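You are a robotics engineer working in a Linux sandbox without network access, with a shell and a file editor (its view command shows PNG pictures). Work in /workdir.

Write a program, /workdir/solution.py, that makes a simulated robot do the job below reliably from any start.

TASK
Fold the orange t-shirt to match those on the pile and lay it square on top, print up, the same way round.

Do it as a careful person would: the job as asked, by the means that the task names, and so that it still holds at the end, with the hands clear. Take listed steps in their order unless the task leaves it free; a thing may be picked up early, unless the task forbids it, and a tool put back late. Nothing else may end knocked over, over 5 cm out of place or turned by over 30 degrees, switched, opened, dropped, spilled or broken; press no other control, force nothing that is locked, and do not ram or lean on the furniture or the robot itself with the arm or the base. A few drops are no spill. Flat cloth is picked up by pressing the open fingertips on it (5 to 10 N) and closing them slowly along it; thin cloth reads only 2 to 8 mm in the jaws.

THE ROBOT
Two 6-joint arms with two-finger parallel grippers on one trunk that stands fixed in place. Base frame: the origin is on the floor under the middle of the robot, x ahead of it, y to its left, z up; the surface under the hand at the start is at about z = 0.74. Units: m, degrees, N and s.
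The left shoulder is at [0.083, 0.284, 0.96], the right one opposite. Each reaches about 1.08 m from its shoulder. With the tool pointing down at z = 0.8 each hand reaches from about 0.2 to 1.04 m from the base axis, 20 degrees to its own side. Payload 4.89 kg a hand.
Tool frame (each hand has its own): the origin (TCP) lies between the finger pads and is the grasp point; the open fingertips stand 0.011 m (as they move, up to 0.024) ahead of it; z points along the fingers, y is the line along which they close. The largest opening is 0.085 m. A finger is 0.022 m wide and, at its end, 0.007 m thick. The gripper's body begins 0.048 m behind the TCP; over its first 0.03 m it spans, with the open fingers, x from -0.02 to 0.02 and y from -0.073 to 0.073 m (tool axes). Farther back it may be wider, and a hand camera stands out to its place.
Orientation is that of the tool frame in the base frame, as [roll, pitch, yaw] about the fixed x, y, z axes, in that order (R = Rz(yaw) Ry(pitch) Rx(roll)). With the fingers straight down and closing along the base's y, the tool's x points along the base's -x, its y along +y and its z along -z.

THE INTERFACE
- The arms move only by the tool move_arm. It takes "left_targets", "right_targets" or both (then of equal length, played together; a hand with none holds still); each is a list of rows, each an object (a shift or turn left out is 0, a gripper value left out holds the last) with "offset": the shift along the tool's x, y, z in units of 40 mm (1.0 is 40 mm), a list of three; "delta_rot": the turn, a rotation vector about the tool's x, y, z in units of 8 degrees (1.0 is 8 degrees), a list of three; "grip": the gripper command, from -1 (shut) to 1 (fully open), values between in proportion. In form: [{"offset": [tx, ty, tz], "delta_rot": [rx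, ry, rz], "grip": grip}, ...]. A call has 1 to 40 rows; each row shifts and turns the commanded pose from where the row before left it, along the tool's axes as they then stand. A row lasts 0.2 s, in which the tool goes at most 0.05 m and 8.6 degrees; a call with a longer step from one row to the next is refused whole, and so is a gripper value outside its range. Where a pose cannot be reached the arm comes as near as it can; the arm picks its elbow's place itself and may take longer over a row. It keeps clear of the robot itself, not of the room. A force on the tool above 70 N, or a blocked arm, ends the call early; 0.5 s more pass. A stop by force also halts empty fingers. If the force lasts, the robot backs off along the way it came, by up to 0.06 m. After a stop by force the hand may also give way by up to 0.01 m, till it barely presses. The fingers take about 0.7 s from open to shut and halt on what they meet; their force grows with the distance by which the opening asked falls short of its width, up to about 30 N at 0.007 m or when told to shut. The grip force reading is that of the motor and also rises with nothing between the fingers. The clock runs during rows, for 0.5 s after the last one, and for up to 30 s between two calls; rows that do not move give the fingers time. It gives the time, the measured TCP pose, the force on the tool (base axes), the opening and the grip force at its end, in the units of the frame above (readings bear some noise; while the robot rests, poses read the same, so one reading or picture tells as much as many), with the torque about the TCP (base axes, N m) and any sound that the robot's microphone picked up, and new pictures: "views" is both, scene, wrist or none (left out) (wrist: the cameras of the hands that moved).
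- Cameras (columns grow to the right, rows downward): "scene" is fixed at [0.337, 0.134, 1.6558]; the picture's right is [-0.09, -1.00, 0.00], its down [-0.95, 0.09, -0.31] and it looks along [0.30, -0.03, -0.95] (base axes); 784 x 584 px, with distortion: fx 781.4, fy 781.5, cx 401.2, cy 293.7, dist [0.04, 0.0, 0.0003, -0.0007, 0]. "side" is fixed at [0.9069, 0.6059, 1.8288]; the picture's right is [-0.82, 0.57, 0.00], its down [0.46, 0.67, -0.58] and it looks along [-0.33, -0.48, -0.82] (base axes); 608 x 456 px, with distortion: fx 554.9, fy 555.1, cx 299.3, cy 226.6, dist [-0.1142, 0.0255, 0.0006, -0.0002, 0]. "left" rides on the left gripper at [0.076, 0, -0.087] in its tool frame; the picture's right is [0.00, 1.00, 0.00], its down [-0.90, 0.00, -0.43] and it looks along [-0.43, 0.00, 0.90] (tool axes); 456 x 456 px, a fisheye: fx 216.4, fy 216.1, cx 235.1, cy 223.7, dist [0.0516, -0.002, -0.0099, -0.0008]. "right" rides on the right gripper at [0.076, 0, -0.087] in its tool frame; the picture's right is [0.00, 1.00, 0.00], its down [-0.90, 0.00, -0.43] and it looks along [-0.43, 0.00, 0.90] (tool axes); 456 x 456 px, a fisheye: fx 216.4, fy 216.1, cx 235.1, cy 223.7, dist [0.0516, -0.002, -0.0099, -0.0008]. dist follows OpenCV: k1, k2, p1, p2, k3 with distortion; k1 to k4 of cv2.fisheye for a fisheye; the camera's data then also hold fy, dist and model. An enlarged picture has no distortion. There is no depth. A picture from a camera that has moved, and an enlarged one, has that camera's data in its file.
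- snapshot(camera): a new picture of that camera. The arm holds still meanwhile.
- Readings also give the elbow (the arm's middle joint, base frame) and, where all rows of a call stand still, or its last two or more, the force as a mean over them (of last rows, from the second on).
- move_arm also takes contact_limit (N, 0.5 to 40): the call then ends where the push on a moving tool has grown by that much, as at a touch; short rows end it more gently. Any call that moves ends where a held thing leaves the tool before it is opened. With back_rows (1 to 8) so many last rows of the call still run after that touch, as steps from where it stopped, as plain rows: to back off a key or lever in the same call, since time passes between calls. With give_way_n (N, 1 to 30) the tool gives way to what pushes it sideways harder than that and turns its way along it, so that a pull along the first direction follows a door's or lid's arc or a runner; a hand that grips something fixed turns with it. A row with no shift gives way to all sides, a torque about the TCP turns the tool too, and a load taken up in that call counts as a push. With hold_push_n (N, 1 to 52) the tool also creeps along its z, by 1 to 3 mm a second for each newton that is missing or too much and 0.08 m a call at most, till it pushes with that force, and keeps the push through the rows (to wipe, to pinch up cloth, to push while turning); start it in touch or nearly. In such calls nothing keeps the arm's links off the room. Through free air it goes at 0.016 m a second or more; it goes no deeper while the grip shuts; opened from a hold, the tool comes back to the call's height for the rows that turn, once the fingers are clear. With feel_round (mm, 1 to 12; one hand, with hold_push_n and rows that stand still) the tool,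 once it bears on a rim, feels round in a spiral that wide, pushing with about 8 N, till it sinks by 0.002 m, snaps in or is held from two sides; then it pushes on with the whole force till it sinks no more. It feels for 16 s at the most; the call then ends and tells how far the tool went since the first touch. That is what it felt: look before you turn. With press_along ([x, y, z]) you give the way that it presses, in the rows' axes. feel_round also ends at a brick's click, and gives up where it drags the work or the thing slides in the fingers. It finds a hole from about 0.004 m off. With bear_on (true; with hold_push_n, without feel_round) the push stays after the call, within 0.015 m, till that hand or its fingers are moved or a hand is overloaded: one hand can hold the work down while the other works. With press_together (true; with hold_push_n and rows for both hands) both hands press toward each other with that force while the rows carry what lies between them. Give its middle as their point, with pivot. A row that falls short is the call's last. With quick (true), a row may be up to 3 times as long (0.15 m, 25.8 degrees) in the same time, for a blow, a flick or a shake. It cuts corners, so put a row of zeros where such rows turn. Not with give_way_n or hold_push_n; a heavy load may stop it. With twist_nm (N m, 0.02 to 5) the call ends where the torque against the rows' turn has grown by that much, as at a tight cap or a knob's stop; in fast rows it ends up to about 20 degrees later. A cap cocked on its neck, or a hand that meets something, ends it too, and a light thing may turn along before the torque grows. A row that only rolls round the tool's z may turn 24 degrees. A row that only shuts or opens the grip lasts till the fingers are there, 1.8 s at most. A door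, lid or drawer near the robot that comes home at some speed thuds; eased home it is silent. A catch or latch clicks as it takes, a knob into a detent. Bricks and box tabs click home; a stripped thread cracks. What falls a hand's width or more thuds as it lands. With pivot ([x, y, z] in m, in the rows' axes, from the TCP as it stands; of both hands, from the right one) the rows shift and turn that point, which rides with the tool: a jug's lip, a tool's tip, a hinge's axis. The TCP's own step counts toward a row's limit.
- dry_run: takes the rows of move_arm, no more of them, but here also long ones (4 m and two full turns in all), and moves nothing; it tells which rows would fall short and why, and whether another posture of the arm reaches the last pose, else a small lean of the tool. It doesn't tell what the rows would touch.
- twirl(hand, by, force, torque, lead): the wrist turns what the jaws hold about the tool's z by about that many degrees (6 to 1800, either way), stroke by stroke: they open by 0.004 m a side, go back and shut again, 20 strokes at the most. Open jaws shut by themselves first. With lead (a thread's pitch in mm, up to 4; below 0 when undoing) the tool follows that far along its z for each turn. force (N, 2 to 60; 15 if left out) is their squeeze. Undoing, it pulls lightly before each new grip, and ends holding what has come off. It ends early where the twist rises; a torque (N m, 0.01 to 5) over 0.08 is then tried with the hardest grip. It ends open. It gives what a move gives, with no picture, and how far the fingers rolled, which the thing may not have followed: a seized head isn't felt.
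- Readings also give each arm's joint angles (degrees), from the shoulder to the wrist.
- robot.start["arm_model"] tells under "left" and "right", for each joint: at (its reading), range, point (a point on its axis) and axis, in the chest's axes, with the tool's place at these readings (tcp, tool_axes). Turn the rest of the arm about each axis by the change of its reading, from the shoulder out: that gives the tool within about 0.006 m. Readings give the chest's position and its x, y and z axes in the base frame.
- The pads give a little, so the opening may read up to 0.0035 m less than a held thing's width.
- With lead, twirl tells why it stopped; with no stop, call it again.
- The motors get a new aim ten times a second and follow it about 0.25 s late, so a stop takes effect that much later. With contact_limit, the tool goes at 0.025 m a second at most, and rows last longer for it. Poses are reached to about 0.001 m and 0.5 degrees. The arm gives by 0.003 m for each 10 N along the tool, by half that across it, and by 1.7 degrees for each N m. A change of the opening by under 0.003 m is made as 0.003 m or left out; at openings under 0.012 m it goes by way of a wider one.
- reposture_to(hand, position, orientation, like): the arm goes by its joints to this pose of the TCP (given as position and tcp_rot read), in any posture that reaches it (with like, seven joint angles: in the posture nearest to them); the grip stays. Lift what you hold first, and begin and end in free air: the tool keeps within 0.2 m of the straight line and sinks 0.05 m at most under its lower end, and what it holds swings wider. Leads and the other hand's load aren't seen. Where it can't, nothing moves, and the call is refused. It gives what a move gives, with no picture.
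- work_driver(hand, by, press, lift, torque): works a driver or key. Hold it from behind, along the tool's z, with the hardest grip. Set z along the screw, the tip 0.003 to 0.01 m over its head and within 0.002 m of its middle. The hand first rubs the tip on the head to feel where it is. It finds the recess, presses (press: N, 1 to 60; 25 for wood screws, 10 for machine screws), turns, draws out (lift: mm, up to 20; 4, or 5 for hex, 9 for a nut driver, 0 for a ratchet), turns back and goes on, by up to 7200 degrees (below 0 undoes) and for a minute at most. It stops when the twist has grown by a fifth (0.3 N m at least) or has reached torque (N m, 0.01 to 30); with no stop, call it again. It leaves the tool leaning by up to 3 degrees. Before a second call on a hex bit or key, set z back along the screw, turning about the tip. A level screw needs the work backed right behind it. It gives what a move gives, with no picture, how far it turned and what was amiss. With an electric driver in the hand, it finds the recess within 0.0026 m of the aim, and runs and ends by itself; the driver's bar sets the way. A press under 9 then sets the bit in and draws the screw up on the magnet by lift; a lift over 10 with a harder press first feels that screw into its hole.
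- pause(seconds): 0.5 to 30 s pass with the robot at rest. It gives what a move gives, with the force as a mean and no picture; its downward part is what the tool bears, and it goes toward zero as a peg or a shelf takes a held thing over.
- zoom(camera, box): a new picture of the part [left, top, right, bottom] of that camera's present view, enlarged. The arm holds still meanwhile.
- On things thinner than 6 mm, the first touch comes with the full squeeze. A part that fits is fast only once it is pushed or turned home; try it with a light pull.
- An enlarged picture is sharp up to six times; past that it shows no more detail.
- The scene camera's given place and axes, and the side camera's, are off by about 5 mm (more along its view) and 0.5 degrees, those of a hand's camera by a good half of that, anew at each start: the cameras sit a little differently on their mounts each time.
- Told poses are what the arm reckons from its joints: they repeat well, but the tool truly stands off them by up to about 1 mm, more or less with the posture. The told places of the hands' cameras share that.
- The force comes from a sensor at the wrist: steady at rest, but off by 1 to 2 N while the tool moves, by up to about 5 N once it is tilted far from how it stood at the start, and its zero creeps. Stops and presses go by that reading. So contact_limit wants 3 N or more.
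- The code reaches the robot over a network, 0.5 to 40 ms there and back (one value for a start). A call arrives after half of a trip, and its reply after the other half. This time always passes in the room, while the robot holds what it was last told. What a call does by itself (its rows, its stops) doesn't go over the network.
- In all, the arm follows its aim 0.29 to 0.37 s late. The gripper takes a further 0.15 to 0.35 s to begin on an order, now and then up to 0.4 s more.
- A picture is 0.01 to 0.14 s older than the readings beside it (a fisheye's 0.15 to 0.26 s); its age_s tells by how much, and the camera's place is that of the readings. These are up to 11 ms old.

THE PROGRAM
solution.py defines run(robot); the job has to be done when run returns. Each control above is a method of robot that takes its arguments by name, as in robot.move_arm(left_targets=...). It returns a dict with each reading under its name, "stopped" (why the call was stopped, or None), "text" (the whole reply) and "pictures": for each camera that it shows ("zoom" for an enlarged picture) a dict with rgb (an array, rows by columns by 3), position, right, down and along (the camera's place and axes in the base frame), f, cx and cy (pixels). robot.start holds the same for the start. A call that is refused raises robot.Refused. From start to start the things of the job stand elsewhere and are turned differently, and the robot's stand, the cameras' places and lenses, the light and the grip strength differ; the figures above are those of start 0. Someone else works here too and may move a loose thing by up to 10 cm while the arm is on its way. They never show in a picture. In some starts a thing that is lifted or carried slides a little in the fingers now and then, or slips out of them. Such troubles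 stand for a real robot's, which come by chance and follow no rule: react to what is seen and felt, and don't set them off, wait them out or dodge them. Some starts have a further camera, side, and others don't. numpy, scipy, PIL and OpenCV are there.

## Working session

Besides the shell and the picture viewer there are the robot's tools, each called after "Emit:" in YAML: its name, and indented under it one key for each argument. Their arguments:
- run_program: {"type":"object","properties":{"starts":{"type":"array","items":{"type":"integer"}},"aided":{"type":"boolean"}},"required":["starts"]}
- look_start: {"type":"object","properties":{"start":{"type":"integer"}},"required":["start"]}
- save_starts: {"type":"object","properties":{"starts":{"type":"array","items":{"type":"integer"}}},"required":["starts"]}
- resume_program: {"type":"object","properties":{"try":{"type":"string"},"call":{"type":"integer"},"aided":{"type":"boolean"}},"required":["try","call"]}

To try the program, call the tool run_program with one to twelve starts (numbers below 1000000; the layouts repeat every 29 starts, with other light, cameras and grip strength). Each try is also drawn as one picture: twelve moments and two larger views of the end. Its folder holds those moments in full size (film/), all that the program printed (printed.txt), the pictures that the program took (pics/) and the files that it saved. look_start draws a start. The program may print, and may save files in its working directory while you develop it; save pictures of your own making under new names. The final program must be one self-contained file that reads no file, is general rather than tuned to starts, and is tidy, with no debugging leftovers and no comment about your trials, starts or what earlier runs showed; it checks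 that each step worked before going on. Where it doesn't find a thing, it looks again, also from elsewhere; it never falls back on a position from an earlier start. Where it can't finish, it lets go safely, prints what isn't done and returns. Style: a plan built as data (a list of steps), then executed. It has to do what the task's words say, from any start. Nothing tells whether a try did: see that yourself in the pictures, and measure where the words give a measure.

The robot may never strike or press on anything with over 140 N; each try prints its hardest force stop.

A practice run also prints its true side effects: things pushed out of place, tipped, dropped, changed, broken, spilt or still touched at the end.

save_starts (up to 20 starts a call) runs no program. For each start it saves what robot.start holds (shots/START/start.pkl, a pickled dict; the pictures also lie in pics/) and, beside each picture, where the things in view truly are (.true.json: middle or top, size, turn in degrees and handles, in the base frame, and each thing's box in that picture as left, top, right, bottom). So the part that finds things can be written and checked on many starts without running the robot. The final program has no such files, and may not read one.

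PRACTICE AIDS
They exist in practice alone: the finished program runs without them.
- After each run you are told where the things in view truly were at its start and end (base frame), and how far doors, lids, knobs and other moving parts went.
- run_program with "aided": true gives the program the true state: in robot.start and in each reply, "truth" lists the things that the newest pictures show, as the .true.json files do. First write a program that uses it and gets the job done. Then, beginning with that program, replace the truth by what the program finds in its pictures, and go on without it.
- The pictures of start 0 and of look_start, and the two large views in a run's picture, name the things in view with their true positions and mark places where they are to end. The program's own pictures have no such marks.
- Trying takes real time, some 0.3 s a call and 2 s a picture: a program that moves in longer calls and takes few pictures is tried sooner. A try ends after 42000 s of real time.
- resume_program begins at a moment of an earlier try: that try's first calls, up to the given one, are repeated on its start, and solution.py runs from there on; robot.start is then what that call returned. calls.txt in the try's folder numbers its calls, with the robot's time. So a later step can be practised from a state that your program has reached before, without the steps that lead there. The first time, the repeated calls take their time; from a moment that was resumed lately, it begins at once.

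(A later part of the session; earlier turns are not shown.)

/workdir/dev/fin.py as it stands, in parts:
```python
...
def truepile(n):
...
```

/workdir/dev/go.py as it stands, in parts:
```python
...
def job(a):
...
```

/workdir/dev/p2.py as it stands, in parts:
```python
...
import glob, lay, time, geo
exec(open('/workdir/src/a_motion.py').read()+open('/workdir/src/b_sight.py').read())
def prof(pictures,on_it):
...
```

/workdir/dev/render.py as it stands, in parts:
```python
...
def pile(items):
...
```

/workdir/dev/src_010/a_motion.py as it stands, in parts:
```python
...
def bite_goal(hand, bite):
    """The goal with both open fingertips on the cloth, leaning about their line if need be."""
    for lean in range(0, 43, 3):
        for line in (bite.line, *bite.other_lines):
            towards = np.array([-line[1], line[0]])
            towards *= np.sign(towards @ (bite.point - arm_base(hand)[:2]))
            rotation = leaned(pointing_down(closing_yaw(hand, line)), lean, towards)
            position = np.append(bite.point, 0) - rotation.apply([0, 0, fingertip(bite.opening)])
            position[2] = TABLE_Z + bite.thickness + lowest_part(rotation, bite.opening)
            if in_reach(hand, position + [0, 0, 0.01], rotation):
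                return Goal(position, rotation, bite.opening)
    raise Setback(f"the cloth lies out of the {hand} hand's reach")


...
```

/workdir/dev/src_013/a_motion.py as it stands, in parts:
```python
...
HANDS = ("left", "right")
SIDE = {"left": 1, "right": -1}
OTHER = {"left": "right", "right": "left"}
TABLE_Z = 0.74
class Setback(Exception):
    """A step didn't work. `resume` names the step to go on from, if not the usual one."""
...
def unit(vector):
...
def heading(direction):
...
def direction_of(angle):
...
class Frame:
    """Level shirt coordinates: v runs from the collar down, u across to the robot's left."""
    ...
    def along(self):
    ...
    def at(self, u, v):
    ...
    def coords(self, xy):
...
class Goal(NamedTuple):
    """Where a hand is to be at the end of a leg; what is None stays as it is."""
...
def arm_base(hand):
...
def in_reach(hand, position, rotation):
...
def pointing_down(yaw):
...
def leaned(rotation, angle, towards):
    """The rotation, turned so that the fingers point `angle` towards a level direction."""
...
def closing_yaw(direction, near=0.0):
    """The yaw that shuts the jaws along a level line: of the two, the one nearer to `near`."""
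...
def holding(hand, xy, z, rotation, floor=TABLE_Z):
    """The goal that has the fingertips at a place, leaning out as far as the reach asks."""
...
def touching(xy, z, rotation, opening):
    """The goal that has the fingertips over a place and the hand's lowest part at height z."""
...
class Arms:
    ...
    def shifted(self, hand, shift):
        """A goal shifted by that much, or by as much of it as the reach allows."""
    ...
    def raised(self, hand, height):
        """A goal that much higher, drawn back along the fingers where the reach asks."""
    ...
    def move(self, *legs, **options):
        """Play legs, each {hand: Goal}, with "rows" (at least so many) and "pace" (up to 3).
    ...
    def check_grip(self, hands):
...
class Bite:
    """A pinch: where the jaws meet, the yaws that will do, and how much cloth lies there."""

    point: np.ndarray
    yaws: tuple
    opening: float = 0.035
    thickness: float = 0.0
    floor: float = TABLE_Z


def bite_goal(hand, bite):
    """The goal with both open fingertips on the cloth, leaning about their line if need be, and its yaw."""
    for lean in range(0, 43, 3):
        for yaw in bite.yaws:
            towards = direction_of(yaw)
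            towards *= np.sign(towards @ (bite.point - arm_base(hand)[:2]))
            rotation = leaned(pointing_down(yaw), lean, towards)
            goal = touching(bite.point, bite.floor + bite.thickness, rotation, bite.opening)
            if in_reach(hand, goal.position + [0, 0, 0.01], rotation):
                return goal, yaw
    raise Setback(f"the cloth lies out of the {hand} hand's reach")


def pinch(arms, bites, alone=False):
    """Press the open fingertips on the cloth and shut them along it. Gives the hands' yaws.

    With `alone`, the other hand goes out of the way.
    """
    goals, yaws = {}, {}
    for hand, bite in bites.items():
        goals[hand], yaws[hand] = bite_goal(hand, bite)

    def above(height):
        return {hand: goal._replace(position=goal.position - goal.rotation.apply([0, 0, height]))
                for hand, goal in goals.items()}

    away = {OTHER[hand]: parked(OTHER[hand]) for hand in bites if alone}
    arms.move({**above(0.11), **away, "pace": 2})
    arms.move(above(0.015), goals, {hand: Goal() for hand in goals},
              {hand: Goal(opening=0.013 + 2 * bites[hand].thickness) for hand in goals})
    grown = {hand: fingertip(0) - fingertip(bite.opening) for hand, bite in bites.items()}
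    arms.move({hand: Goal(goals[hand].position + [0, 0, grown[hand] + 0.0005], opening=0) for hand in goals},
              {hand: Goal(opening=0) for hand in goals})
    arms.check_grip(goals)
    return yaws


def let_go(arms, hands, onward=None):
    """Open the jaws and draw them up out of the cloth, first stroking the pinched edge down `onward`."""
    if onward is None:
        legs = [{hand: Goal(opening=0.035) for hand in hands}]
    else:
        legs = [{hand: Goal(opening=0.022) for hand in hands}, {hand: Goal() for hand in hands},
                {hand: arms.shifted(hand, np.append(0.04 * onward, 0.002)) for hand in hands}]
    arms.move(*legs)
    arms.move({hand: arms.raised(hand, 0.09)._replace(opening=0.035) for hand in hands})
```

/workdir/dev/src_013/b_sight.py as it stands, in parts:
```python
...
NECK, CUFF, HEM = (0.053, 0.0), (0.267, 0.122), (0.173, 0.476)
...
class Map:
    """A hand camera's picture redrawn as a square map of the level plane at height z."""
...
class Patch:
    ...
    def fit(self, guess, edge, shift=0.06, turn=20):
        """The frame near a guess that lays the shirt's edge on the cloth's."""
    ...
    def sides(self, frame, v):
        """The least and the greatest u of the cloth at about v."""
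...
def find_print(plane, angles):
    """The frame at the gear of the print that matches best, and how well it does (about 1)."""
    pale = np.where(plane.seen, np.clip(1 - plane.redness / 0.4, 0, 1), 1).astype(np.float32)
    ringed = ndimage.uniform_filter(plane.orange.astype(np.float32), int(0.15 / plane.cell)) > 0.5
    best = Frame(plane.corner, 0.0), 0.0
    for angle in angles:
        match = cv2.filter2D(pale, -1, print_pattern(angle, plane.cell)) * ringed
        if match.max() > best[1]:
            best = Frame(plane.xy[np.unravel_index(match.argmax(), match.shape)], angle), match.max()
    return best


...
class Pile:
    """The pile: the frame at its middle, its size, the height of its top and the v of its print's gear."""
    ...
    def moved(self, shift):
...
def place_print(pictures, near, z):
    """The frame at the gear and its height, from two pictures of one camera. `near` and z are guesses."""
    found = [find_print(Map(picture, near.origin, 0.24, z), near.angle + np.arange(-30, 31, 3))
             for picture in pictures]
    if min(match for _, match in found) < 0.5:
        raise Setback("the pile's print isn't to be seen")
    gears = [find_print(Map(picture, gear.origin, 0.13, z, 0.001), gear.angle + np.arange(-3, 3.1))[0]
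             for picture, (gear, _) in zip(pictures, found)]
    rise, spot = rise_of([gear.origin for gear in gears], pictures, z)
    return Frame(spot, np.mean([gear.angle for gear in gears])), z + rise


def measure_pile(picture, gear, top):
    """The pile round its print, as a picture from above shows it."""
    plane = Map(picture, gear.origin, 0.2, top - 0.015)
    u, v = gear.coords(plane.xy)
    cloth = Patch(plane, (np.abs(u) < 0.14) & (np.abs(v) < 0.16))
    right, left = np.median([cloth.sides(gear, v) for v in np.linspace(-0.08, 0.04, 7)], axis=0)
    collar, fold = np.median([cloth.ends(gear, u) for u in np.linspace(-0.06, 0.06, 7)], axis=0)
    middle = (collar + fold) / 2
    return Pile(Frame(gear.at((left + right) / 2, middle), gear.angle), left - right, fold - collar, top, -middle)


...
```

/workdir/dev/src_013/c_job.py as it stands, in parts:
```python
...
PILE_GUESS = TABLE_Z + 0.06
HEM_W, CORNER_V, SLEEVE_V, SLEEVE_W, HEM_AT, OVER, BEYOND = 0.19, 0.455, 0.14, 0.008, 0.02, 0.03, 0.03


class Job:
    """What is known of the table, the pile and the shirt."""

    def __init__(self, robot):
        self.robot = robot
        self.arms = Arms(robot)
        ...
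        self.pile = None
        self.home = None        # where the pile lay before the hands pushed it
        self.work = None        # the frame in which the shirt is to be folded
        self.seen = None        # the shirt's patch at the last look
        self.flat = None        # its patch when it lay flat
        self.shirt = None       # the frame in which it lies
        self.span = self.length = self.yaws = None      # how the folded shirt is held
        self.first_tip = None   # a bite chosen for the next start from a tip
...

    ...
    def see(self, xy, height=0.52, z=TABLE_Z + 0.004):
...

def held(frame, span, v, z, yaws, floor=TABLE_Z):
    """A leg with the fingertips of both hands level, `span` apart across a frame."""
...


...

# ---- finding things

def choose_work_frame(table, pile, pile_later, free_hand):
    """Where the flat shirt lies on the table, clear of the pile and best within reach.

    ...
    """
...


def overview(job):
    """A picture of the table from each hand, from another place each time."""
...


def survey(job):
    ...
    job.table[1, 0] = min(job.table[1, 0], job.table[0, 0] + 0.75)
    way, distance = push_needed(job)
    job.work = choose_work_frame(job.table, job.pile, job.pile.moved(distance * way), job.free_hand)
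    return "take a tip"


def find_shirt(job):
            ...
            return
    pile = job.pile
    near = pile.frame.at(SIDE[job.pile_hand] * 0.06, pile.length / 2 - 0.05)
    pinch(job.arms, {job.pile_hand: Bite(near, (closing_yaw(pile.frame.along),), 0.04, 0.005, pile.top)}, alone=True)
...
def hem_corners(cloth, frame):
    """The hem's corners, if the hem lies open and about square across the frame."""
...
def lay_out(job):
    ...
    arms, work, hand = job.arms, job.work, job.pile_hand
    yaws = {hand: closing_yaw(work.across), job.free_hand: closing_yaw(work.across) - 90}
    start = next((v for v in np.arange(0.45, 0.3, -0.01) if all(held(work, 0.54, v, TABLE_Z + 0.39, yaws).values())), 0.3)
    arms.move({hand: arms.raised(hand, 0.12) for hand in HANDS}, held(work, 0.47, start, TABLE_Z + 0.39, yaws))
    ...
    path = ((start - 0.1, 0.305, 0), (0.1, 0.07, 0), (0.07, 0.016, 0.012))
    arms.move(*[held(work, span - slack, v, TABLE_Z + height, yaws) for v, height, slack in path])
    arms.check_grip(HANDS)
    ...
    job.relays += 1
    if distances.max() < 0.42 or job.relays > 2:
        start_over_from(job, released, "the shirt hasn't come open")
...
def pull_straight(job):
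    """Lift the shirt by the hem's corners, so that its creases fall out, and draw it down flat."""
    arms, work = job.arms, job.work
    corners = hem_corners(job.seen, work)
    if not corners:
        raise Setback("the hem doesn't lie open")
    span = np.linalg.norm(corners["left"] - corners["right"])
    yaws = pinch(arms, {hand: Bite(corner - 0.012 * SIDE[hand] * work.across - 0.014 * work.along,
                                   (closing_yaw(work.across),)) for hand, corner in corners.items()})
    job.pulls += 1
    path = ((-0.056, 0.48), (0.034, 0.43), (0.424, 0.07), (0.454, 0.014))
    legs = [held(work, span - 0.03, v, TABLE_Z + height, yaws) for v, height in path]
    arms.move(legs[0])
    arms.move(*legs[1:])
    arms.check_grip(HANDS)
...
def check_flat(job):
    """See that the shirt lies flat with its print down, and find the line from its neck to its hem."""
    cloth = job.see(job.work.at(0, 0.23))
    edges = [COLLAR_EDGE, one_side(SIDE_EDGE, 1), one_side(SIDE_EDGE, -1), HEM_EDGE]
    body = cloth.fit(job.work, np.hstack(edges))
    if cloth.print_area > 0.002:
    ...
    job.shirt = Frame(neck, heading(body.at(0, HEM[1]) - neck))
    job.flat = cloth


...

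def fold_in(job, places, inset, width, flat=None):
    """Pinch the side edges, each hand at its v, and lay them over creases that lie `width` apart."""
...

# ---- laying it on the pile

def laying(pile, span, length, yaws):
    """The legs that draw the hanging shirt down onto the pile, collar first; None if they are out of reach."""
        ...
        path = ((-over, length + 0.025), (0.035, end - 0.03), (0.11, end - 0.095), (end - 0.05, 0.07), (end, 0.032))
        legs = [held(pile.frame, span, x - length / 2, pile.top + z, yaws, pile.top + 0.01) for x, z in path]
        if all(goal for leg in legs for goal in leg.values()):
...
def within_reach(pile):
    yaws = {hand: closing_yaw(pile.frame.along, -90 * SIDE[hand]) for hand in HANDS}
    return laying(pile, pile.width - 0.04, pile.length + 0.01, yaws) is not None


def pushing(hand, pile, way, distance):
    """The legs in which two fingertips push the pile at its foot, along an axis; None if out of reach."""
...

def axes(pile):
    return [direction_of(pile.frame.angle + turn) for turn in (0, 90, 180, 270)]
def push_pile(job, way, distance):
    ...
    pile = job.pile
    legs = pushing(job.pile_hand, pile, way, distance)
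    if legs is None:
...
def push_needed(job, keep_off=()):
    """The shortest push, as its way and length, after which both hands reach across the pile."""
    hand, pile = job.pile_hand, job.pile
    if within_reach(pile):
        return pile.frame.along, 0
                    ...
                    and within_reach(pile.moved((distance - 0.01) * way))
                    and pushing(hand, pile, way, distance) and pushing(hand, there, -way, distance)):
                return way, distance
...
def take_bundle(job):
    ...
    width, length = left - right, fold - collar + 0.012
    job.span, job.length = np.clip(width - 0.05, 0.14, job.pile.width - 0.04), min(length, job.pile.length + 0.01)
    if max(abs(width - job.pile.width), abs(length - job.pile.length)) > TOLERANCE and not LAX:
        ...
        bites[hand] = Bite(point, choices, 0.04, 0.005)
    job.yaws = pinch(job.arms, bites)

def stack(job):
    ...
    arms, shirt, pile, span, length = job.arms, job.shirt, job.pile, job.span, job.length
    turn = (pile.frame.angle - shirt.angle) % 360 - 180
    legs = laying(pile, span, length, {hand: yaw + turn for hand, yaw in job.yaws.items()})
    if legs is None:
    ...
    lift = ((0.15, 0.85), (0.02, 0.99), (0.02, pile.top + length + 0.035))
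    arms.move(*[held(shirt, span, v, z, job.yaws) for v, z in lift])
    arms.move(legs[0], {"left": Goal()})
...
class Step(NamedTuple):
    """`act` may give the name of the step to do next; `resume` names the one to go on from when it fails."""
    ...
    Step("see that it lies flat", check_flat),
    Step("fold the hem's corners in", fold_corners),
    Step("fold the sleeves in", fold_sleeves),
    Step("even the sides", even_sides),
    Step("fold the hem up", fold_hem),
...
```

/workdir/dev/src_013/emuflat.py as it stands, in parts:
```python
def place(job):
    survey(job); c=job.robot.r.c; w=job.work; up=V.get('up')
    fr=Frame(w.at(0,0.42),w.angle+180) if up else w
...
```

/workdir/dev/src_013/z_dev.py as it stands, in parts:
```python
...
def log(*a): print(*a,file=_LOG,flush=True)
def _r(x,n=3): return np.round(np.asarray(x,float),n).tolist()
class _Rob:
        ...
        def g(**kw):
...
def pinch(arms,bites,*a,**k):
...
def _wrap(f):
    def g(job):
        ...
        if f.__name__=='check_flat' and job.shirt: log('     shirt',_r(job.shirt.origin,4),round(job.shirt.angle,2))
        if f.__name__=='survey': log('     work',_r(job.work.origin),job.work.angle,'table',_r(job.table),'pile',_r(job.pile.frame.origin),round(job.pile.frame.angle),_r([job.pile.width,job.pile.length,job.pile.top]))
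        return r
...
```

```bash
cd /workdir && python3 - <<'E'
p='src/a_motion.py'; s=open(p).read()
s=s.replace('''    """A pinch: where the jaws meet, the yaws that will do, and how much cloth lies there."""
''','''    """A pinch: where the jaws meet, the yaws that will do, how much cloth lies there, and the least lean."""
''').replace("    floor: float = TABLE_Z\n\n","    floor: float = TABLE_Z\n    lean: int = 0\n\n")
s=s.replace('''leaning about their line if need be, and its yaw."""
    for lean in range(0, 43, 3):''','''leaning about their line if need be.

    Also gives the hand's rotation without that further lean.
    """
    for lean in range(bite.lean, 46, 3):''').replace("                return goal, yaw\n","                return goal, leaned(pointing_down(yaw), bite.lean, towards)\n")
s=s.replace("Gives the hands' yaws.","Gives the rotations to carry it with.").replace("goals, yaws = {}, {}","goals, rotations = {}, {}").replace("goals[hand], yaws[hand] = bite_goal","goals[hand], rotations[hand] = bite_goal").replace("    return yaws\n","    return rotations\n")
i=s.index('def let_go'); s=s[:i]+'''def let_go(arms, hands, onward=None):
    """Open the jaws and draw them up. Jaws that shut along `onward` first stroke the pinched edge down that way."""
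    strokers = [hand for hand in hands
                if onward is not None and abs(arms.aim[hand].rotation.apply([0, 1, 0])[:2] @ onward) > 0.7]
    legs = [{hand: Goal(opening=0.022 if hand in strokers else 0.04) for hand in hands}]
    if strokers:
        legs += [{}, {hand: arms.shifted(hand, np.append(0.04 * onward, 0.002)) for hand in strokers}]
    arms.move(*legs)
    arms.move({hand: arms.raised(hand, 0.09)._replace(opening=0.04) for hand in hands})
'''
open(p,'w').write(s)

p='src/b_sight.py'; s=open(p).read()
s=s.replace('''    best = Frame(plane.corner, 0.0), 0.0
''','''    border = int(0.1 / plane.cell)
    ringed &= np.pad(np.ones(np.subtract(pale.shape, 2 * border), bool), border)
    best = Frame(plane.corner, 0.0), 0.0
''').replace("Map(picture, near.origin, 0.24, z)","Map(picture, near.origin, 0.27, z)").replace("Map(picture, gear.origin, 0.13, z, 0.001)","Map(picture, gear.origin, 0.115, z, 0.001)")
s=s.replace('''    return Frame(spot, np.mean([gear.angle''','''    if not TABLE_Z < z + rise < TABLE_Z + 0.2:
        raise Setback("the two pictures of the pile don't agree")
    return Frame(spot, np.mean([gear.angle''')
s=s.replace('''    collar, fold = np.median([cloth.ends(gear, u) for u in np.linspace(-0.06, 0.06, 7)], axis=0)
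    middle = (collar + fold) / 2
    return Pile(Frame(gear.at((left + right) / 2, middle), gear.angle)''','''    collars, folds = np.transpose([cloth.ends(gear, u) for u in np.linspace(-0.06, 0.06, 7)])
    collar, fold = collars.min(), np.median(folds)
    middle = (collar + fold) / 2
    return Pile(Frame(gear.at(0, middle), gear.angle)''')
open(p,'w').write(s)

p='src/c_job.py'; s=open(p).read()
def sub(a,b,new):
    global s
    i=s.index(a); j=s.index(b,i); s=s[:i]+new+s[j:]
sub("HEM_W, CORNER_V","\n\n\nclass Job",'HEM_W, CORNER_V, SLEEVE_V, SLEEVE_W, HEM_AT, OVER, BEYOND, HEM_GRIP = 0.18, 0.025, 0.13, 0.01, 0.02, 0.033, 0.033, "across"')
s=s.replace("        self.work = None        # the frame in which the shirt is to be folded\n","        self.work = None        # the frame in which the shirt is to be spread\n        self.folding = None     # the frame in which it is to be folded\n")
s=s.replace("        self.flat = None        # its patch when it lay flat\n","").replace("self.span = self.length = self.yaws = None ","self.span = self.length = self.grips = None")
sub("def held(","# ---- finding",'''def held(frame, span, v, z, grips, floor=TABLE_Z):
    """A leg with the fingertips of both hands level, `span` apart across a frame."""
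    return {hand: holding(hand, frame.at(SIDE[hand] * span / 2, v), z, grips[hand], floor) for hand in HANDS}


def fold_over(arms, bites, ends, land):
    """Pinch an edge, carry it over its crease in an arc and lay it down, `land` above the table."""
    grips = pinch(arms, bites, alone=len(bites) == 1)
    legs = []
    for part in np.linspace(0, 1, 9)[1:]:
        way = (1 - np.cos(np.pi * part)) / 2
        rise = 0.19 * np.sin(np.pi * part) + 0.235 * (1 - abs(2 * way - 1))
        legs.append({})
        for hand, bite in bites.items():
            run = ends[hand] - bite.point
            z = TABLE_Z + part * land + rise * np.linalg.norm(run)
            legs[-1][hand] = holding(hand, bite.point + way * run, z, grips[hand])
    arms.move(*legs)
    arms.check_grip(bites)
    let_go(arms, bites, unit(sum(ends[hand] - bite.point for hand, bite in bites.items())))


''')
sub("def choose_work_frame","def overview",'''def choose_frame(job, widths, bites, pile_later):
    """The frame that has the shirt on the table, clear of the pile and best within reach.

    `widths` gives its half width at some v, and `bites` the (u, v) that the left hand has to get at.
    Its collar points the other way than those on the pile, as it is turned over at the end.
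    """
    u, v = np.array([(u, v) for v, half in widths for u in np.linspace(-half, half, 5)]).T
    bites = np.array(bites)
    necks = np.dstack(np.meshgrid(np.arange(0.25, 1, 0.01), np.arange(-0.45, 0.45, 0.01))).reshape(-1, 1, 2)
    straight = 0 if job.pile.frame.along[0] < 0 else 180
    best, least = None, np.inf
    for turn in range(-20, 21, 5):
        frame = Frame(np.zeros(2), straight + turn)
        points = necks + frame.at(u, v)
        off_table = np.maximum(job.table[0] - points, points - job.table[1]).max(axis=(1, 2))
        cost = 40 * np.maximum(off_table + 0.025, 0) + 10 * np.maximum(off_table + 0.08, 0) ** 2
        cost += 20 * np.maximum(0.08 - job.pile.distance(points).min(axis=1), 0) + 0.002 * abs(turn)
        cost += 20 * np.maximum(0.19 - pile_later.distance(necks[:, 0] + frame.at(0, 0.12)), 0)
        for hand in HANDS:
            places = necks + frame.at(SIDE[hand] * bites[:, 0], bites[:, 1])
            reach = np.linalg.norm(places - arm_base(hand)[:2], axis=2)
            cost += np.sum(12 * (reach - np.clip(reach, 0.42, 0.86)) ** 2 + 0.5 * (reach - 0.65) ** 2, axis=1)
        if cost.min() < least:
            best, least = Frame(necks[cost.argmin(), 0], frame.angle), cost.min()
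    return best


def choose_frames(job):
    """Choose where to spread the shirt and where to fold it."""
    way, distance = push_needed(job)
    ends = [(0.08, 0), (0.08, HEM[1])]
    job.work = choose_frame(job, ((0, 0.1), (0.12, 0.27), (0.27, 0.27), (0.42, 0.27), HEM[::-1]),
                            [*ends, (0, 0.16)], job.pile)
    across = (-0.21, 0.14) if job.work.along[0] > 0 else (-0.16, 0.45)
    job.folding = choose_frame(job, ((0, 0.1), (0.08, 0.22), (0.2, 0.23), (0.25, 0.18), HEM[::-1]),
                               [*ends, across], job.pile.moved(distance * way))


''')
s=s.replace('''    way, distance = push_needed(job)
    job.work = choose_work_frame(job.table, job.pile, job.pile.moved(distance * way), job.free_hand)
''','''    choose_frames(job)
''')
s=s.replace("    yaws = {hand: closing_yaw(work.across), job.free_hand: closing_yaw(work.across) - 90}\n","    grips = {hand: pointing_down(closing_yaw(work.across)), job.free_hand: pointing_down(closing_yaw(work.across) - 90)}\n")
s=s.replace("TABLE_Z + 0.39, yaws)","TABLE_Z + 0.39, grips)").replace("held(work, span - slack, v, TABLE_Z + height, yaws)","held(work, span - slack, v, TABLE_Z + height, grips)")
s=s.replace("distances.max() < 0.42 or job.relays > 2","distances.max() < 0.46 or job.relays > 1")
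s=s.replace("    yaws = pinch(arms, {hand: Bite(corner","    pinch(arms, {hand: Bite(corner").replace('''                                   (closing_yaw(work.across),)) for hand, corner''','''                            (closing_yaw(work.across),)) for hand, corner''')
s=s.replace('''    legs = [held(work, span - 0.03, v, TABLE_Z + height, yaws) for v, height in path]
    arms.move(legs[0])
''','''    grips = dict.fromkeys(HANDS, pointing_down(closing_yaw(job.folding.across)))
    legs = [held(job.folding, span - 0.03, v, TABLE_Z + height, grips) for v, height in path]
    arms.move(legs[0])
''')
s=s.replace('''    arms, work = job.arms, job.work
    corners = hem_corners(job.seen, work)
''','''    arms, work = job.arms, job.folding if job.pulls else job.work
    corners = hem_corners(job.seen, work)
''')
s=s.replace("cloth = job.see(job.work.at(0, 0.23))\n    edges","cloth = job.see(job.folding.at(0, 0.23))\n    edges").replace("body = cloth.fit(job.work, np.hstack(edges))","body = cloth.fit(job.folding, np.hstack(edges))").replace("    job.flat = cloth\n","")
sub("def fold_in","# ---- laying",'''def edge_point(job, side, v, inset):
    """The point a little inside the shirt's edge, on the side of that hand."""
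    edge = max(SIDE[side] * np.array(job.seen.sides(job.shirt, v)))
    return job.shirt.at(SIDE[side] * (edge - inset), v)


def fold_side(job, side, land):
    """Take one side by its sleeve and by its hem's corner, and lay it over towards the middle.

    The crease runs inward a little at the hem: a broad flap stays folded when the shirt is lifted.
    """
    shirt, out = job.shirt, SIDE[side]
    sleeve_hand = OTHER[side] if shirt.along[0] > 0 else side
    hem = job.seen.ends(shirt, out * 0.14)[1]
    bites = {sleeve_hand: Bite(edge_point(job, side, SLEEVE_V, 0.016), (closing_yaw(shirt.along, -90 * SIDE[sleeve_hand]),),
                               lean=0 if sleeve_hand == side else 24),
             OTHER[sleeve_hand]: Bite(edge_point(job, side, hem - CORNER_V, 0.013), (closing_yaw(shirt.across),))}
    top, bottom = shirt.at(out * (job.pile.width + SLEEVE_W) / 2, 0.14), shirt.at(out * HEM_W / 2, 0.45)
    normal = direction_of(heading(bottom - top) + 90)
    ends = {hand: bite.point + 2 * ((top - bite.point) @ normal) * normal for hand, bite in bites.items()}
    fold_over(job.arms, bites, ends, land)
    job.see(shirt.at(0, 0.23), z=TABLE_Z + 0.008)


def fold_first_side(job):
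    fold_side(job, job.pile_hand, 0.015)


def fold_second_side(job):
    fold_side(job, job.free_hand, 0.02)


def even_sides(job):
    """Fold in what still stands out at the sides, until the shirt is as wide as the pile."""
    shirt, half = job.shirt, job.pile.width / 2
    vs = np.array([0.435, 0.38, 0.32, 0.26, 0.2, 0.15, 0.1, 0.065])
    for last in (False, False, True):
        right, left = np.array([job.seen.sides(shirt, v) for v in vs]).T
        excess = {"left": left - half, "right": -right - half}
        log('     excess', _r(excess["left"]), _r(excess["right"]))
        side = max(HANDS, key=lambda side: excess[side].max())
        if excess[side].max() < 0.024:
            return
        if not last:
            v = vs[excess[side].argmax()]
            bite = Bite(edge_point(job, side, v, 0.011), (closing_yaw(shirt.across),))
            end = shirt.at(SIDE[side] * (2 * half - 0.008) - shirt.coords(bite.point)[0], v)
            fold_over(job.arms, {side: bite}, {side: end}, 0.016)
            job.see(shirt.at(0, 0.23), z=TABLE_Z + 0.008)
    raise Setback("the sides aren't folded in evenly")


def fold_hem(job):
    """Lay the hem over onto the shoulders."""
    shirt, cloth = job.shirt, job.seen
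    collar = np.mean([cloth.ends(shirt, u)[0] for u in (-0.06, -0.05, 0.05, 0.06)])
    chest = np.mean([cloth.sides(shirt, collar + v) for v in (0.06, 0.1, 0.14)])
    right, left = cloth.sides(shirt, collar + 0.44)
    middle = (left + right) / 2
    across = HEM_GRIP == "across"
    half = max((left - right) / 2 - 0.014, 0.074) if across else max((left - right) / 2 - 0.025, 0.068)
    bites, ends = {}, {}
    for hand in HANDS:
        hem = cloth.ends(shirt, middle + SIDE[hand] * 0.06)[1]
        point = shirt.at(middle + SIDE[hand] * half, hem - 0.015)
        if across:
            bites[hand] = Bite(point, (closing_yaw(shirt.across),), 0.032, 0.002)
        else:
            bites[hand] = Bite(point, (closing_yaw(shirt.along, -90 * SIDE[hand]),), 0.04, 0.002)
        ends[hand] = shirt.at(chest + SIDE[hand] * half, collar + HEM_AT)
    fold_over(job.arms, bites, ends, 0.026)


''')
s=s.replace("def laying(pile, span, length, yaws)","def laying(pile, span, length, grips)").replace("pile.top + z, yaws, pile.top","pile.top + z, grips, pile.top")
s=s.replace('''    yaws = {hand: closing_yaw(pile.frame.along, -90 * SIDE[hand]) for hand in HANDS}
    return laying(pile, pile.width - 0.04, pile.length + 0.01, yaws)''','''    grips = {hand: pointing_down(closing_yaw(pile.frame.along, -90 * SIDE[hand])) for hand in HANDS}
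    return laying(pile, pile.width - 0.04, pile.length + 0.005, grips)''').replace("min(length, job.pile.length + 0.01)","min(length, job.pile.length + 0.005)")
s=s.replace("job.yaws = pinch(","job.grips = pinch(").replace('''    turn = (pile.frame.angle - shirt.angle) % 360 - 180
    legs = laying(pile, span, length, {hand: yaw + turn for hand, yaw in job.yaws.items()})''','''    turn = Rotation.from_euler("z", pile.frame.angle - shirt.angle - 180, degrees=True)
    legs = laying(pile, span, length, {hand: turn * grip for hand, grip in job.grips.items()})''').replace("v, z, job.yaws)","v, z, job.grips)")
sub("def pushing","def axes",'''def pushing(job, pile, way, distance):
    """The legs in which two fingertips push the pile at its foot, along an axis; None if that can't be done.

    The wrist stays well inside the table's ends, as there may be walls.
    """
    hand = job.pile_hand
    depth = np.abs(pile.frame.coords(pile.frame.origin + way)) @ (pile.width, pile.length)
    foot = pile.frame.origin - (depth / 2 + 0.011) * way
    yaw = heading(way) if abs(heading(way)) < 125 else heading(-way)
    path = ((-0.035, 0.13, 1), (-0.035, 0.005, 1), (distance, 0.005, int(distance / 0.012) + 4),
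            (distance - 0.04, 0.005, 1), (distance - 0.04, 0.13, 1))
    for lean in (30, 20, 10, 0):
        rotation = leaned(pointing_down(yaw), lean, way)
        legs = [{hand: touching(foot + ahead * way, TABLE_Z + height, rotation, 0.06), "rows": rows}
                for ahead, height, rows in path]
        wrist = legs[0][hand].position - rotation.apply([0, 0, 0.3])
        if (job.table[0, 1] + 0.07 < wrist[1] < job.table[1, 1] - 0.07
                and all(in_reach(hand, leg[hand].position, rotation) for leg in legs)):
            return legs
    return None


''')
s=s.replace("pushing(job.pile_hand, pile,","pushing(job, pile,").replace("pushing(hand, pile, way, distance) and pushing(hand, there,","pushing(job, pile, way, distance) and pushing(job, there,").replace("    hand, pile = job.pile_hand, job.pile\n    if within_reach","    pile = job.pile\n    if within_reach")
s=s.replace('''    Step("fold the hem's corners in", fold_corners),
    Step("fold the sleeves in", fold_sleeves),
''','''    Step("fold one side in", fold_first_side),
    Step("fold the other side in", fold_second_side),
''')
open(p,'w').write(s)
p='src/emuflat.py'; s=open(p).read().replace("w=job.work;","w=job.work if V['first']=='lay it out' else job.folding;"); open(p,'w').write(s)
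p='src/z_dev.py'; s=open(p).read().replace("job.work.angle,'table'","job.work.angle,'fold',_r(job.folding.origin),job.folding.angle,'table'"); open(p,'w').write(s)
p='dev/h1.py'; s=open(p).read().replace("(-?\\d+) table .* pile","(-?\\d+) .*table .* pile"); open(p,'w').write(s)
E
cat > dev/reach.py <<'E'
import sys; sys.path.insert(0,'/workdir/dev'); from fin import *
X0=eval(open('/workdir/dev/tables.txt').read()); X0[2]=[[.503,-.799],[1.253,.597]]; X0[7]=[[.555,-.749],[1.3,.647]]
def lean(g): return -1 if g is None else round(np.degrees(np.arccos(min(1,-g.rotation.apply([0,0,1])[2]))))
for n in map(int,sys.argv[1:]):
    t=truepile(n); j=Job.__new__(Job); j.pile=pile=Pile(Frame(np.array((t.get('middle') or t.get('centre'))[:2]),t['yaw']-90),.215,.244,.8,0); j.table=np.array(X0[n]); j.pile_hand,j.free_hand=HANDS if pile.frame.origin[1]>0 else HANDS[::-1]
    choose_frames(j); way,d=push_needed(j,[j.folding.at(0,.12)]); ph=j.pile_hand
    print(n,'work',j.work.origin.round(2),j.work.angle,'fold',j.folding.origin.round(2),j.folding.angle,d and (round(heading(way)),float(round(d,2)),lean(pushing(j,pile,way,d)[0][ph]),lean(pushing(j,pile.moved(d*way),-way,d)[0][ph])))
E
python3 dev/reach.py 2 7 8 10 15 22 25 1 26 6 16; python3 dev/go.py "dict(setbacks=0,lenient=('evenly','square','flat on'),extra=('emuflat',),survey='place',first='see that it lies flat',stop='draw_pile_near')" 7:1 6:1 26:3 11:3 2>&1 | cut -c1-200 | tail -30; grep -h -A12 Traceback /tmp/e/*/log.txt
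```

```text
2 work [0.53 0.  ] 0 fold [0.53 0.02] 0 (85, 0.22, 10, 30)
7 work [0.58 0.07] 0 fold [0.58 0.01] 0 (153, 0.13, 0, 30)
8 work [0.51 0.27] -20 fold [0.48 0.15] 0 0
10 work [0.52 0.07] 0 fold [0.52 0.02] 0 0
15 work [0.54 0.17] -10 fold [0.53 0.09] 0 0
22 work [ 0.83 -0.06] 180 fold [ 0.79 -0.02] 180 (-157, 0.03, 10, 30)
25 work [0.53 0.08] 0 fold [0.53 0.03] 0 (171, 0.05, 0, 30)
1 work [ 0.78 -0.12] 170 fold [ 0.83 -0.09] 180 0
26 work [0.43 0.32] -20 fold [0.38 0.19] -20 0
6 work [ 0.82 -0.15] 200 fold [ 0.74 -0.23] 160 0
16 work [0.41 0.36] -20 fold [0.38 0.22] 0 0
  !! call 13 t=22.2 arms -0.002 apart, parts 4,5
  !! call 14 t=22.5 arms -0.009 apart, parts 4,5
  !! call 20 t=34.7 arms 0.007 apart, parts 6,6
  !! call 21 t=34.9 arms 0.006 apart, parts 6,6
  !! call 22 t=36.6 arms -0.001 apart, parts 6,6
  !! call 23 t=37.5 arms -0.001 apart, parts 6,6
  !! call 24 t=41.0 arms -0.002 apart, parts 6,6
  !! call 25 t=42.2 arms -0.002 apart, parts 6,6

6:1 awake 17 t 43 box [-0.522 -0.283 -0.312 -0.03 ]
  !! call 20 t=34.6 arms 0.005 apart, parts 6,6
  !! call 21 t=34.9 arms -0.002 apart, parts 6,6
  !! call 22 t=36.6 arms -0.002 apart, parts 6,6
  !! call 23 t=37.5 arms -0.002 apart, parts 6,6
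  !! call 24 t=40.8 arms -0.002 apart, parts 6,6
  !! call 25 t=42.0 arms -0.002 apart, parts 6,6

26:3 awake 16 t 42 box [-0.581 -0.036 -0.306  0.216]
  !! call 20 t=34.2 arms 0.005 apart, parts 6,6
  !! call 21 t=34.5 arms -0.002 apart, parts 6,6
  !! call 22 t=36.2 arms -0.002 apart, parts 6,6
  !! call 23 t=37.1 arms -0.002 apart, parts 6,6
  !! call 24 t=40.4 arms -0.002 apart, parts 6,6
  !! call 25 t=41.6 arms -0.002 apart, parts 6,6

11:3 awake 17 t 44 box [-0.535 -0.294 -0.334 -0.056]
  !! call 23 t=40.1 arms 0.009 apart, parts 6,6
  !! call 24 t=42.4 arms -0.002 apart, parts 6,6
  !! call 25 t=43.6 arms -0.002 apart, parts 6,6
```

```bash
cd /workdir; wc -l src/*.py; cat src/a_motion.py
```

```text
  320 src/a_motion.py
  246 src/b_sight.py
  594 src/c_job.py
   17 src/emuflat.py
   23 src/v1.py
   79 src/z_dev.py
 1279 total
"""Fold the loose t-shirt like those on the pile and lay it square on top of them.

The shirt is hung from a tip, spread, laid flat with its print down, folded at the
sides and at the hem, and turned over onto the pile. PLAN, at the end, lists the steps.
Units are metres and degrees, in the base frame.
"""
from contextlib import suppress
from dataclasses import dataclass, replace
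from typing import Callable, NamedTuple, Optional

import cv2
import numpy as np
from scipy import ndimage
from scipy.spatial.transform import Rotation

HANDS = ("left", "right")
SIDE = {"left": 1, "right": -1}
OTHER = {"left": "right", "right": "left"}
TABLE_Z = 0.74


class Setback(Exception):
    """A step didn't work. `resume` names the step to go on from, if not the usual one."""

    def __init__(self, what, resume=None):
        super().__init__(what)
        self.resume = resume


def unit(vector):
    return np.asarray(vector, float) / np.linalg.norm(vector)


def heading(direction):
    return np.degrees(np.arctan2(direction[1], direction[0]))


def direction_of(angle):
    return np.array([np.cos(np.radians(angle)), np.sin(np.radians(angle))])


@dataclass(frozen=True)
class Frame:
    """Level shirt coordinates: v runs from the collar down, u across to the robot's left."""

    origin: np.ndarray
    angle: float

    @property
    def along(self):
        return direction_of(self.angle)

    @property
    def across(self):
        return direction_of(self.angle + np.copysign(90, self.along[0]))

    def at(self, u, v):
        return self.origin + np.multiply.outer(u, self.across) + np.multiply.outer(v, self.along)

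    def coords(self, xy):
        return (xy - self.origin) @ self.across, (xy - self.origin) @ self.along


# ---------------------------------------------------------------- the arms

FULL_OPENING = 0.085
CAMERA_IN_TOOL = np.array([0.076, 0, -0.087])
MAX_STRETCH = 0.806     # of upper arm and forearm together, with a little to spare
MAX_LEAN = 80
ROW_SHIFT, ROW_TURN = 0.048, 8.4
ROWS_PER_CALL = 16


class Goal(NamedTuple):
    """Where a hand is to be at the end of a leg; what is None stays as it is."""

    position: Optional[np.ndarray] = None
    rotation: Optional[Rotation] = None
    opening: Optional[float] = None


def arm_base(hand):
    return np.array([0.06, SIDE[hand] * 0.42, 0.96])


def in_reach(hand, position, rotation):
    fingers = rotation.apply([0, 0, 1])
    wrist = position - 0.242 * fingers - arm_base(hand)
    offset = np.degrees(np.arcsin(min(1, 0.134 / np.hypot(*wrist[:2]))))
    out = np.append(direction_of(heading(wrist) + SIDE[hand] * offset), 0)
    forearm_end = wrist - 0.0997 * unit(np.cross(fingers, [-out[1], out[0], 0]))
    return np.hypot(forearm_end @ out, forearm_end[2]) <= MAX_STRETCH


def pointing_down(yaw):
    return Rotation.from_euler("xyz", [180, 0, 180 + yaw], degrees=True)


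def leaned(rotation, angle, towards):
    """The rotation, turned so that the fingers point `angle` towards a level direction."""
    axis = np.array([towards[1], -towards[0], 0])
    return Rotation.from_rotvec(np.radians(angle) * axis) * rotation


def closing_yaw(direction, near=0.0):
    """The yaw that shuts the jaws along a level line: of the two, the one nearer to `near`."""
    return (heading(direction) - near) % 180 - 90 + near


def fingertip(opening):
    """How far the fingertips stand ahead of the TCP."""
    return np.interp(opening, [0, 0.02, 0.04, 0.06, 0.085], [0.0242, 0.0243, 0.0228, 0.019, 0.011])


def lowest_part(rotation, opening):
    """How far the hand reaches down below its TCP."""
    corners = np.array([[0.011, opening / 2 + 0.007, fingertip(opening)], [0.02, 0.073, -0.048]])
    up = rotation.inv().apply([0, 0, 1])
    return max(*(corners[:, :2] @ np.abs(up[:2]) - corners[:, 2] * up[2]), 0.025 - CAMERA_IN_TOOL @ up)


def holding(hand, xy, z, rotation, floor=TABLE_Z):
    """The goal that has the fingertips at a place, leaning out as far as the reach asks."""
    outward = unit(xy - arm_base(hand)[:2])
    for lean in range(0, MAX_LEAN + 1, 2):
        turned = leaned(rotation, lean, outward)
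        position = np.append(xy, z) - turned.apply([0, 0, fingertip(0)])
        position[2] = max(position[2], floor + 0.003 + lowest_part(turned, 0.03))
        if in_reach(hand, position, turned):
            return Goal(position, turned)
    return None


def touching(xy, z, rotation, opening):
    """The goal that has the fingertips over a place and the hand's lowest part at height z."""
    position = np.append(xy, 0) - rotation.apply([0, 0, fingertip(opening)])
    position[2] = z + lowest_part(rotation, opening)
    return Goal(position, rotation, opening)


def parked(hand):
    return Goal(np.array([0.45, SIDE[hand] * 0.52, 1.15]), pointing_down(0), FULL_OPENING)


def viewing(hand, xy, height):
    """The goal that has the hand's camera over a place, leaning out as far as the reach asks."""
    outward = unit(xy - arm_base(hand)[:2])
    for lean in range(0, MAX_LEAN + 1, 3):
        tilt = leaned(Rotation.identity(), lean, outward)
        rotation = tilt * pointing_down(0)
        position = np.append(xy, TABLE_Z) + tilt.apply([0, 0, height]) - rotation.apply(CAMERA_IN_TOOL)
        if in_reach(hand, position, rotation):
            return Goal(position, rotation, FULL_OPENING)
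    return None


class Arms:
    """Moves the hands through goals in the base frame."""

    def __init__(self, robot):
        self.robot = robot
        self.reading = robot.start
        self.aim = {hand: self.measured(hand) for hand in HANDS}

    def measured(self, hand):
        rotation = Rotation.from_euler("xyz", self.reading[hand + "_tcp_rot"], degrees=True)
        return Goal(np.array(self.reading[hand + "_position"], float), rotation)

    def tip(self, hand):
        return self.aim[hand].position + self.aim[hand].rotation.apply([0, 0, fingertip(0)])

    def opening(self, hand):
        return self.reading[hand + "_gripper_width"]

    def shifted(self, hand, shift):
        """A goal shifted by that much, or by as much of it as the reach allows."""
        position, rotation, _ = self.aim[hand]
        parts = (part for part in np.linspace(1, 0, 11) if in_reach(hand, position + part * shift, rotation))
        return Goal(position + next(parts, 0) * shift)

    def raised(self, hand, height):
        """A goal that much higher, drawn back along the fingers where the reach asks."""
        position, rotation, _ = self.aim[hand]
        position = position + [0, 0, height]
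        inward = unit(arm_base(hand) - position) * [1, 1, 0]
        for _ in range(30):
            if in_reach(hand, position, rotation):
                break
            position = position + 0.005 * inward
        return Goal(position)

    def rows(self, legs):
        """Each hand's rows for the legs, and the goals at which they end."""
        hands = [hand for hand in HANDS if any(hand in leg for leg in legs)]
        rows = {hand: [] for hand in hands}
        now = {hand: self.aim[hand] for hand in hands}
        for leg in legs:
            moves, count = {}, leg.get("rows", 1)
            for hand in hands:
                goal = leg.get(hand, Goal())
                if goal is None:
                    raise Setback(f"the {hand} hand can't reach where it has to go")
                start, turned, _ = now[hand]
                shift = np.zeros(3) if goal.position is None else goal.position - start
                turn = Rotation.identity() if goal.rotation is None else turned.inv() * goal.rotation
                moves[hand] = shift, turn.as_rotvec(), goal.opening
                size = max(np.linalg.norm(shift) / ROW_SHIFT, np.degrees(turn.magnitude()) / ROW_TURN)
                count = max(count, int(np.ceil(size / leg.get("pace", 1) - 1e-6)))
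            for hand, (shift, turn, opening) in moves.items():
                start, turned, _ = now[hand]
                for _ in range(count):
                    row = {"offset": (turned.inv().apply(shift) / count / 0.04).tolist(),
                           "delta_rot": (np.degrees(turn) / count / 8).tolist()}
                    if opening is not None:
                        row["grip"] = 2 * opening / FULL_OPENING - 1
                    rows[hand].append(row)
                    turned = turned * Rotation.from_rotvec(turn / count)
                now[hand] = Goal(start + shift, turned)
        return rows, now

    def move(self, *legs, **options):
        """Play legs, each {hand: Goal}, with "rows" (at least so many) and "pace" (up to 3).

        Tells whether a contact_limit ended the move; any other stop is a setback.
        """
        rows, ends = self.rows(legs)
        if any(leg.get("pace", 1) > 1 for leg in legs):
            options["quick"] = True
        count = len(next(iter(rows.values())))
        size = int(np.ceil(count / np.ceil(count / ROWS_PER_CALL)))
        for first in range(0, count, size):
            targets = {hand + "_targets": rows[hand][first:first + size] for hand in rows}
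            try:
                self.reading = self.robot.move_arm(**targets, **options)
                stop = self.reading["stopped"]
            except self.robot.Refused as refusal:
                self.reading = self.robot.pause(seconds=0.5)
                stop = f"a move was refused: {refusal}"
            if stop:
                self.aim.update({hand: self.measured(hand) for hand in rows})
                if "contact_limit" in options and "force" in stop:
                    return True
                raise Setback(stop)
        for hand, end in ends.items():
            in_the_air = end.position[2] > TABLE_Z + 0.1
            self.aim[hand] = end._replace(position=self.measured(hand).position) if in_the_air else end
        return False

    def check_grip(self, hands):
        empty = [hand for hand in hands if self.opening(hand) < 0.0004]
        if empty:
            raise Setback(f"no cloth in the {' and the '.join(empty)} hand")

    def park(self, hands=HANDS):
        """Take the hands up and out to their sides, open."""
        self.move({hand: self.raised(hand, max(0, 0.92 - self.tip(hand)[2])) for hand in hands},
                  {**{hand: parked(hand) for hand in hands}, "pace": 2})


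@dataclass
class Bite:
    """A pinch: where the jaws meet, the yaws that will do, how much cloth lies there, and the least lean."""

    point: np.ndarray
    yaws: tuple
    opening: float = 0.035
    thickness: float = 0.0
    floor: float = TABLE_Z
    lean: int = 0


def bite_goal(hand, bite):
    """The goal with both open fingertips on the cloth, leaning about their line if need be.

    Also gives the hand's rotation without that further lean.
    """
    for lean in range(bite.lean, 46, 3):
        for yaw in bite.yaws:
            towards = direction_of(yaw)
            towards *= np.sign(towards @ (bite.point - arm_base(hand)[:2]))
            rotation = leaned(pointing_down(yaw), lean, towards)
            goal = touching(bite.point, bite.floor + bite.thickness, rotation, bite.opening)
            if in_reach(hand, goal.position + [0, 0, 0.01], rotation):
                return goal, leaned(pointing_down(yaw), bite.lean, towards)
    raise Setback(f"the cloth lies out of the {hand} hand's reach")


def pinch(arms, bites, alone=False):
    """Press the open fingertips on the cloth and shut them along it. Gives the rotations to carry it with.

    With `alone`, the other hand goes out of the way.
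    """
    goals, rotations = {}, {}
    for hand, bite in bites.items():
        goals[hand], rotations[hand] = bite_goal(hand, bite)

    def above(height):
        return {hand: goal._replace(position=goal.position - goal.rotation.apply([0, 0, height]))
                for hand, goal in goals.items()}

    away = {OTHER[hand]: parked(OTHER[hand]) for hand in bites if alone}
    arms.move({**above(0.11), **away, "pace": 2})
    arms.move(above(0.015), goals, {hand: Goal() for hand in goals},
              {hand: Goal(opening=0.013 + 2 * bites[hand].thickness) for hand in goals})
    grown = {hand: fingertip(0) - fingertip(bite.opening) for hand, bite in bites.items()}
    arms.move({hand: Goal(goals[hand].position + [0, 0, grown[hand] + 0.0005], opening=0) for hand in goals},
              {hand: Goal(opening=0) for hand in goals})
    arms.check_grip(goals)
    return rotations


def let_go(arms, hands, onward=None):
    """Open the jaws and draw them up. Jaws that shut along `onward` first stroke the pinched edge down that way."""
    strokers = [hand for hand in hands
                if onward is not None and abs(arms.aim[hand].rotation.apply([0, 1, 0])[:2] @ onward) > 0.7]
    legs = [{hand: Goal(opening=0.022 if hand in strokers else 0.04) for hand in hands}]
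    if strokers:
        legs += [{}, {hand: arms.shifted(hand, np.append(0.04 * onward, 0.002)) for hand in strokers}]
    arms.move(*legs)
    arms.move({hand: arms.raised(hand, 0.09)._replace(opening=0.04) for hand in hands})
```

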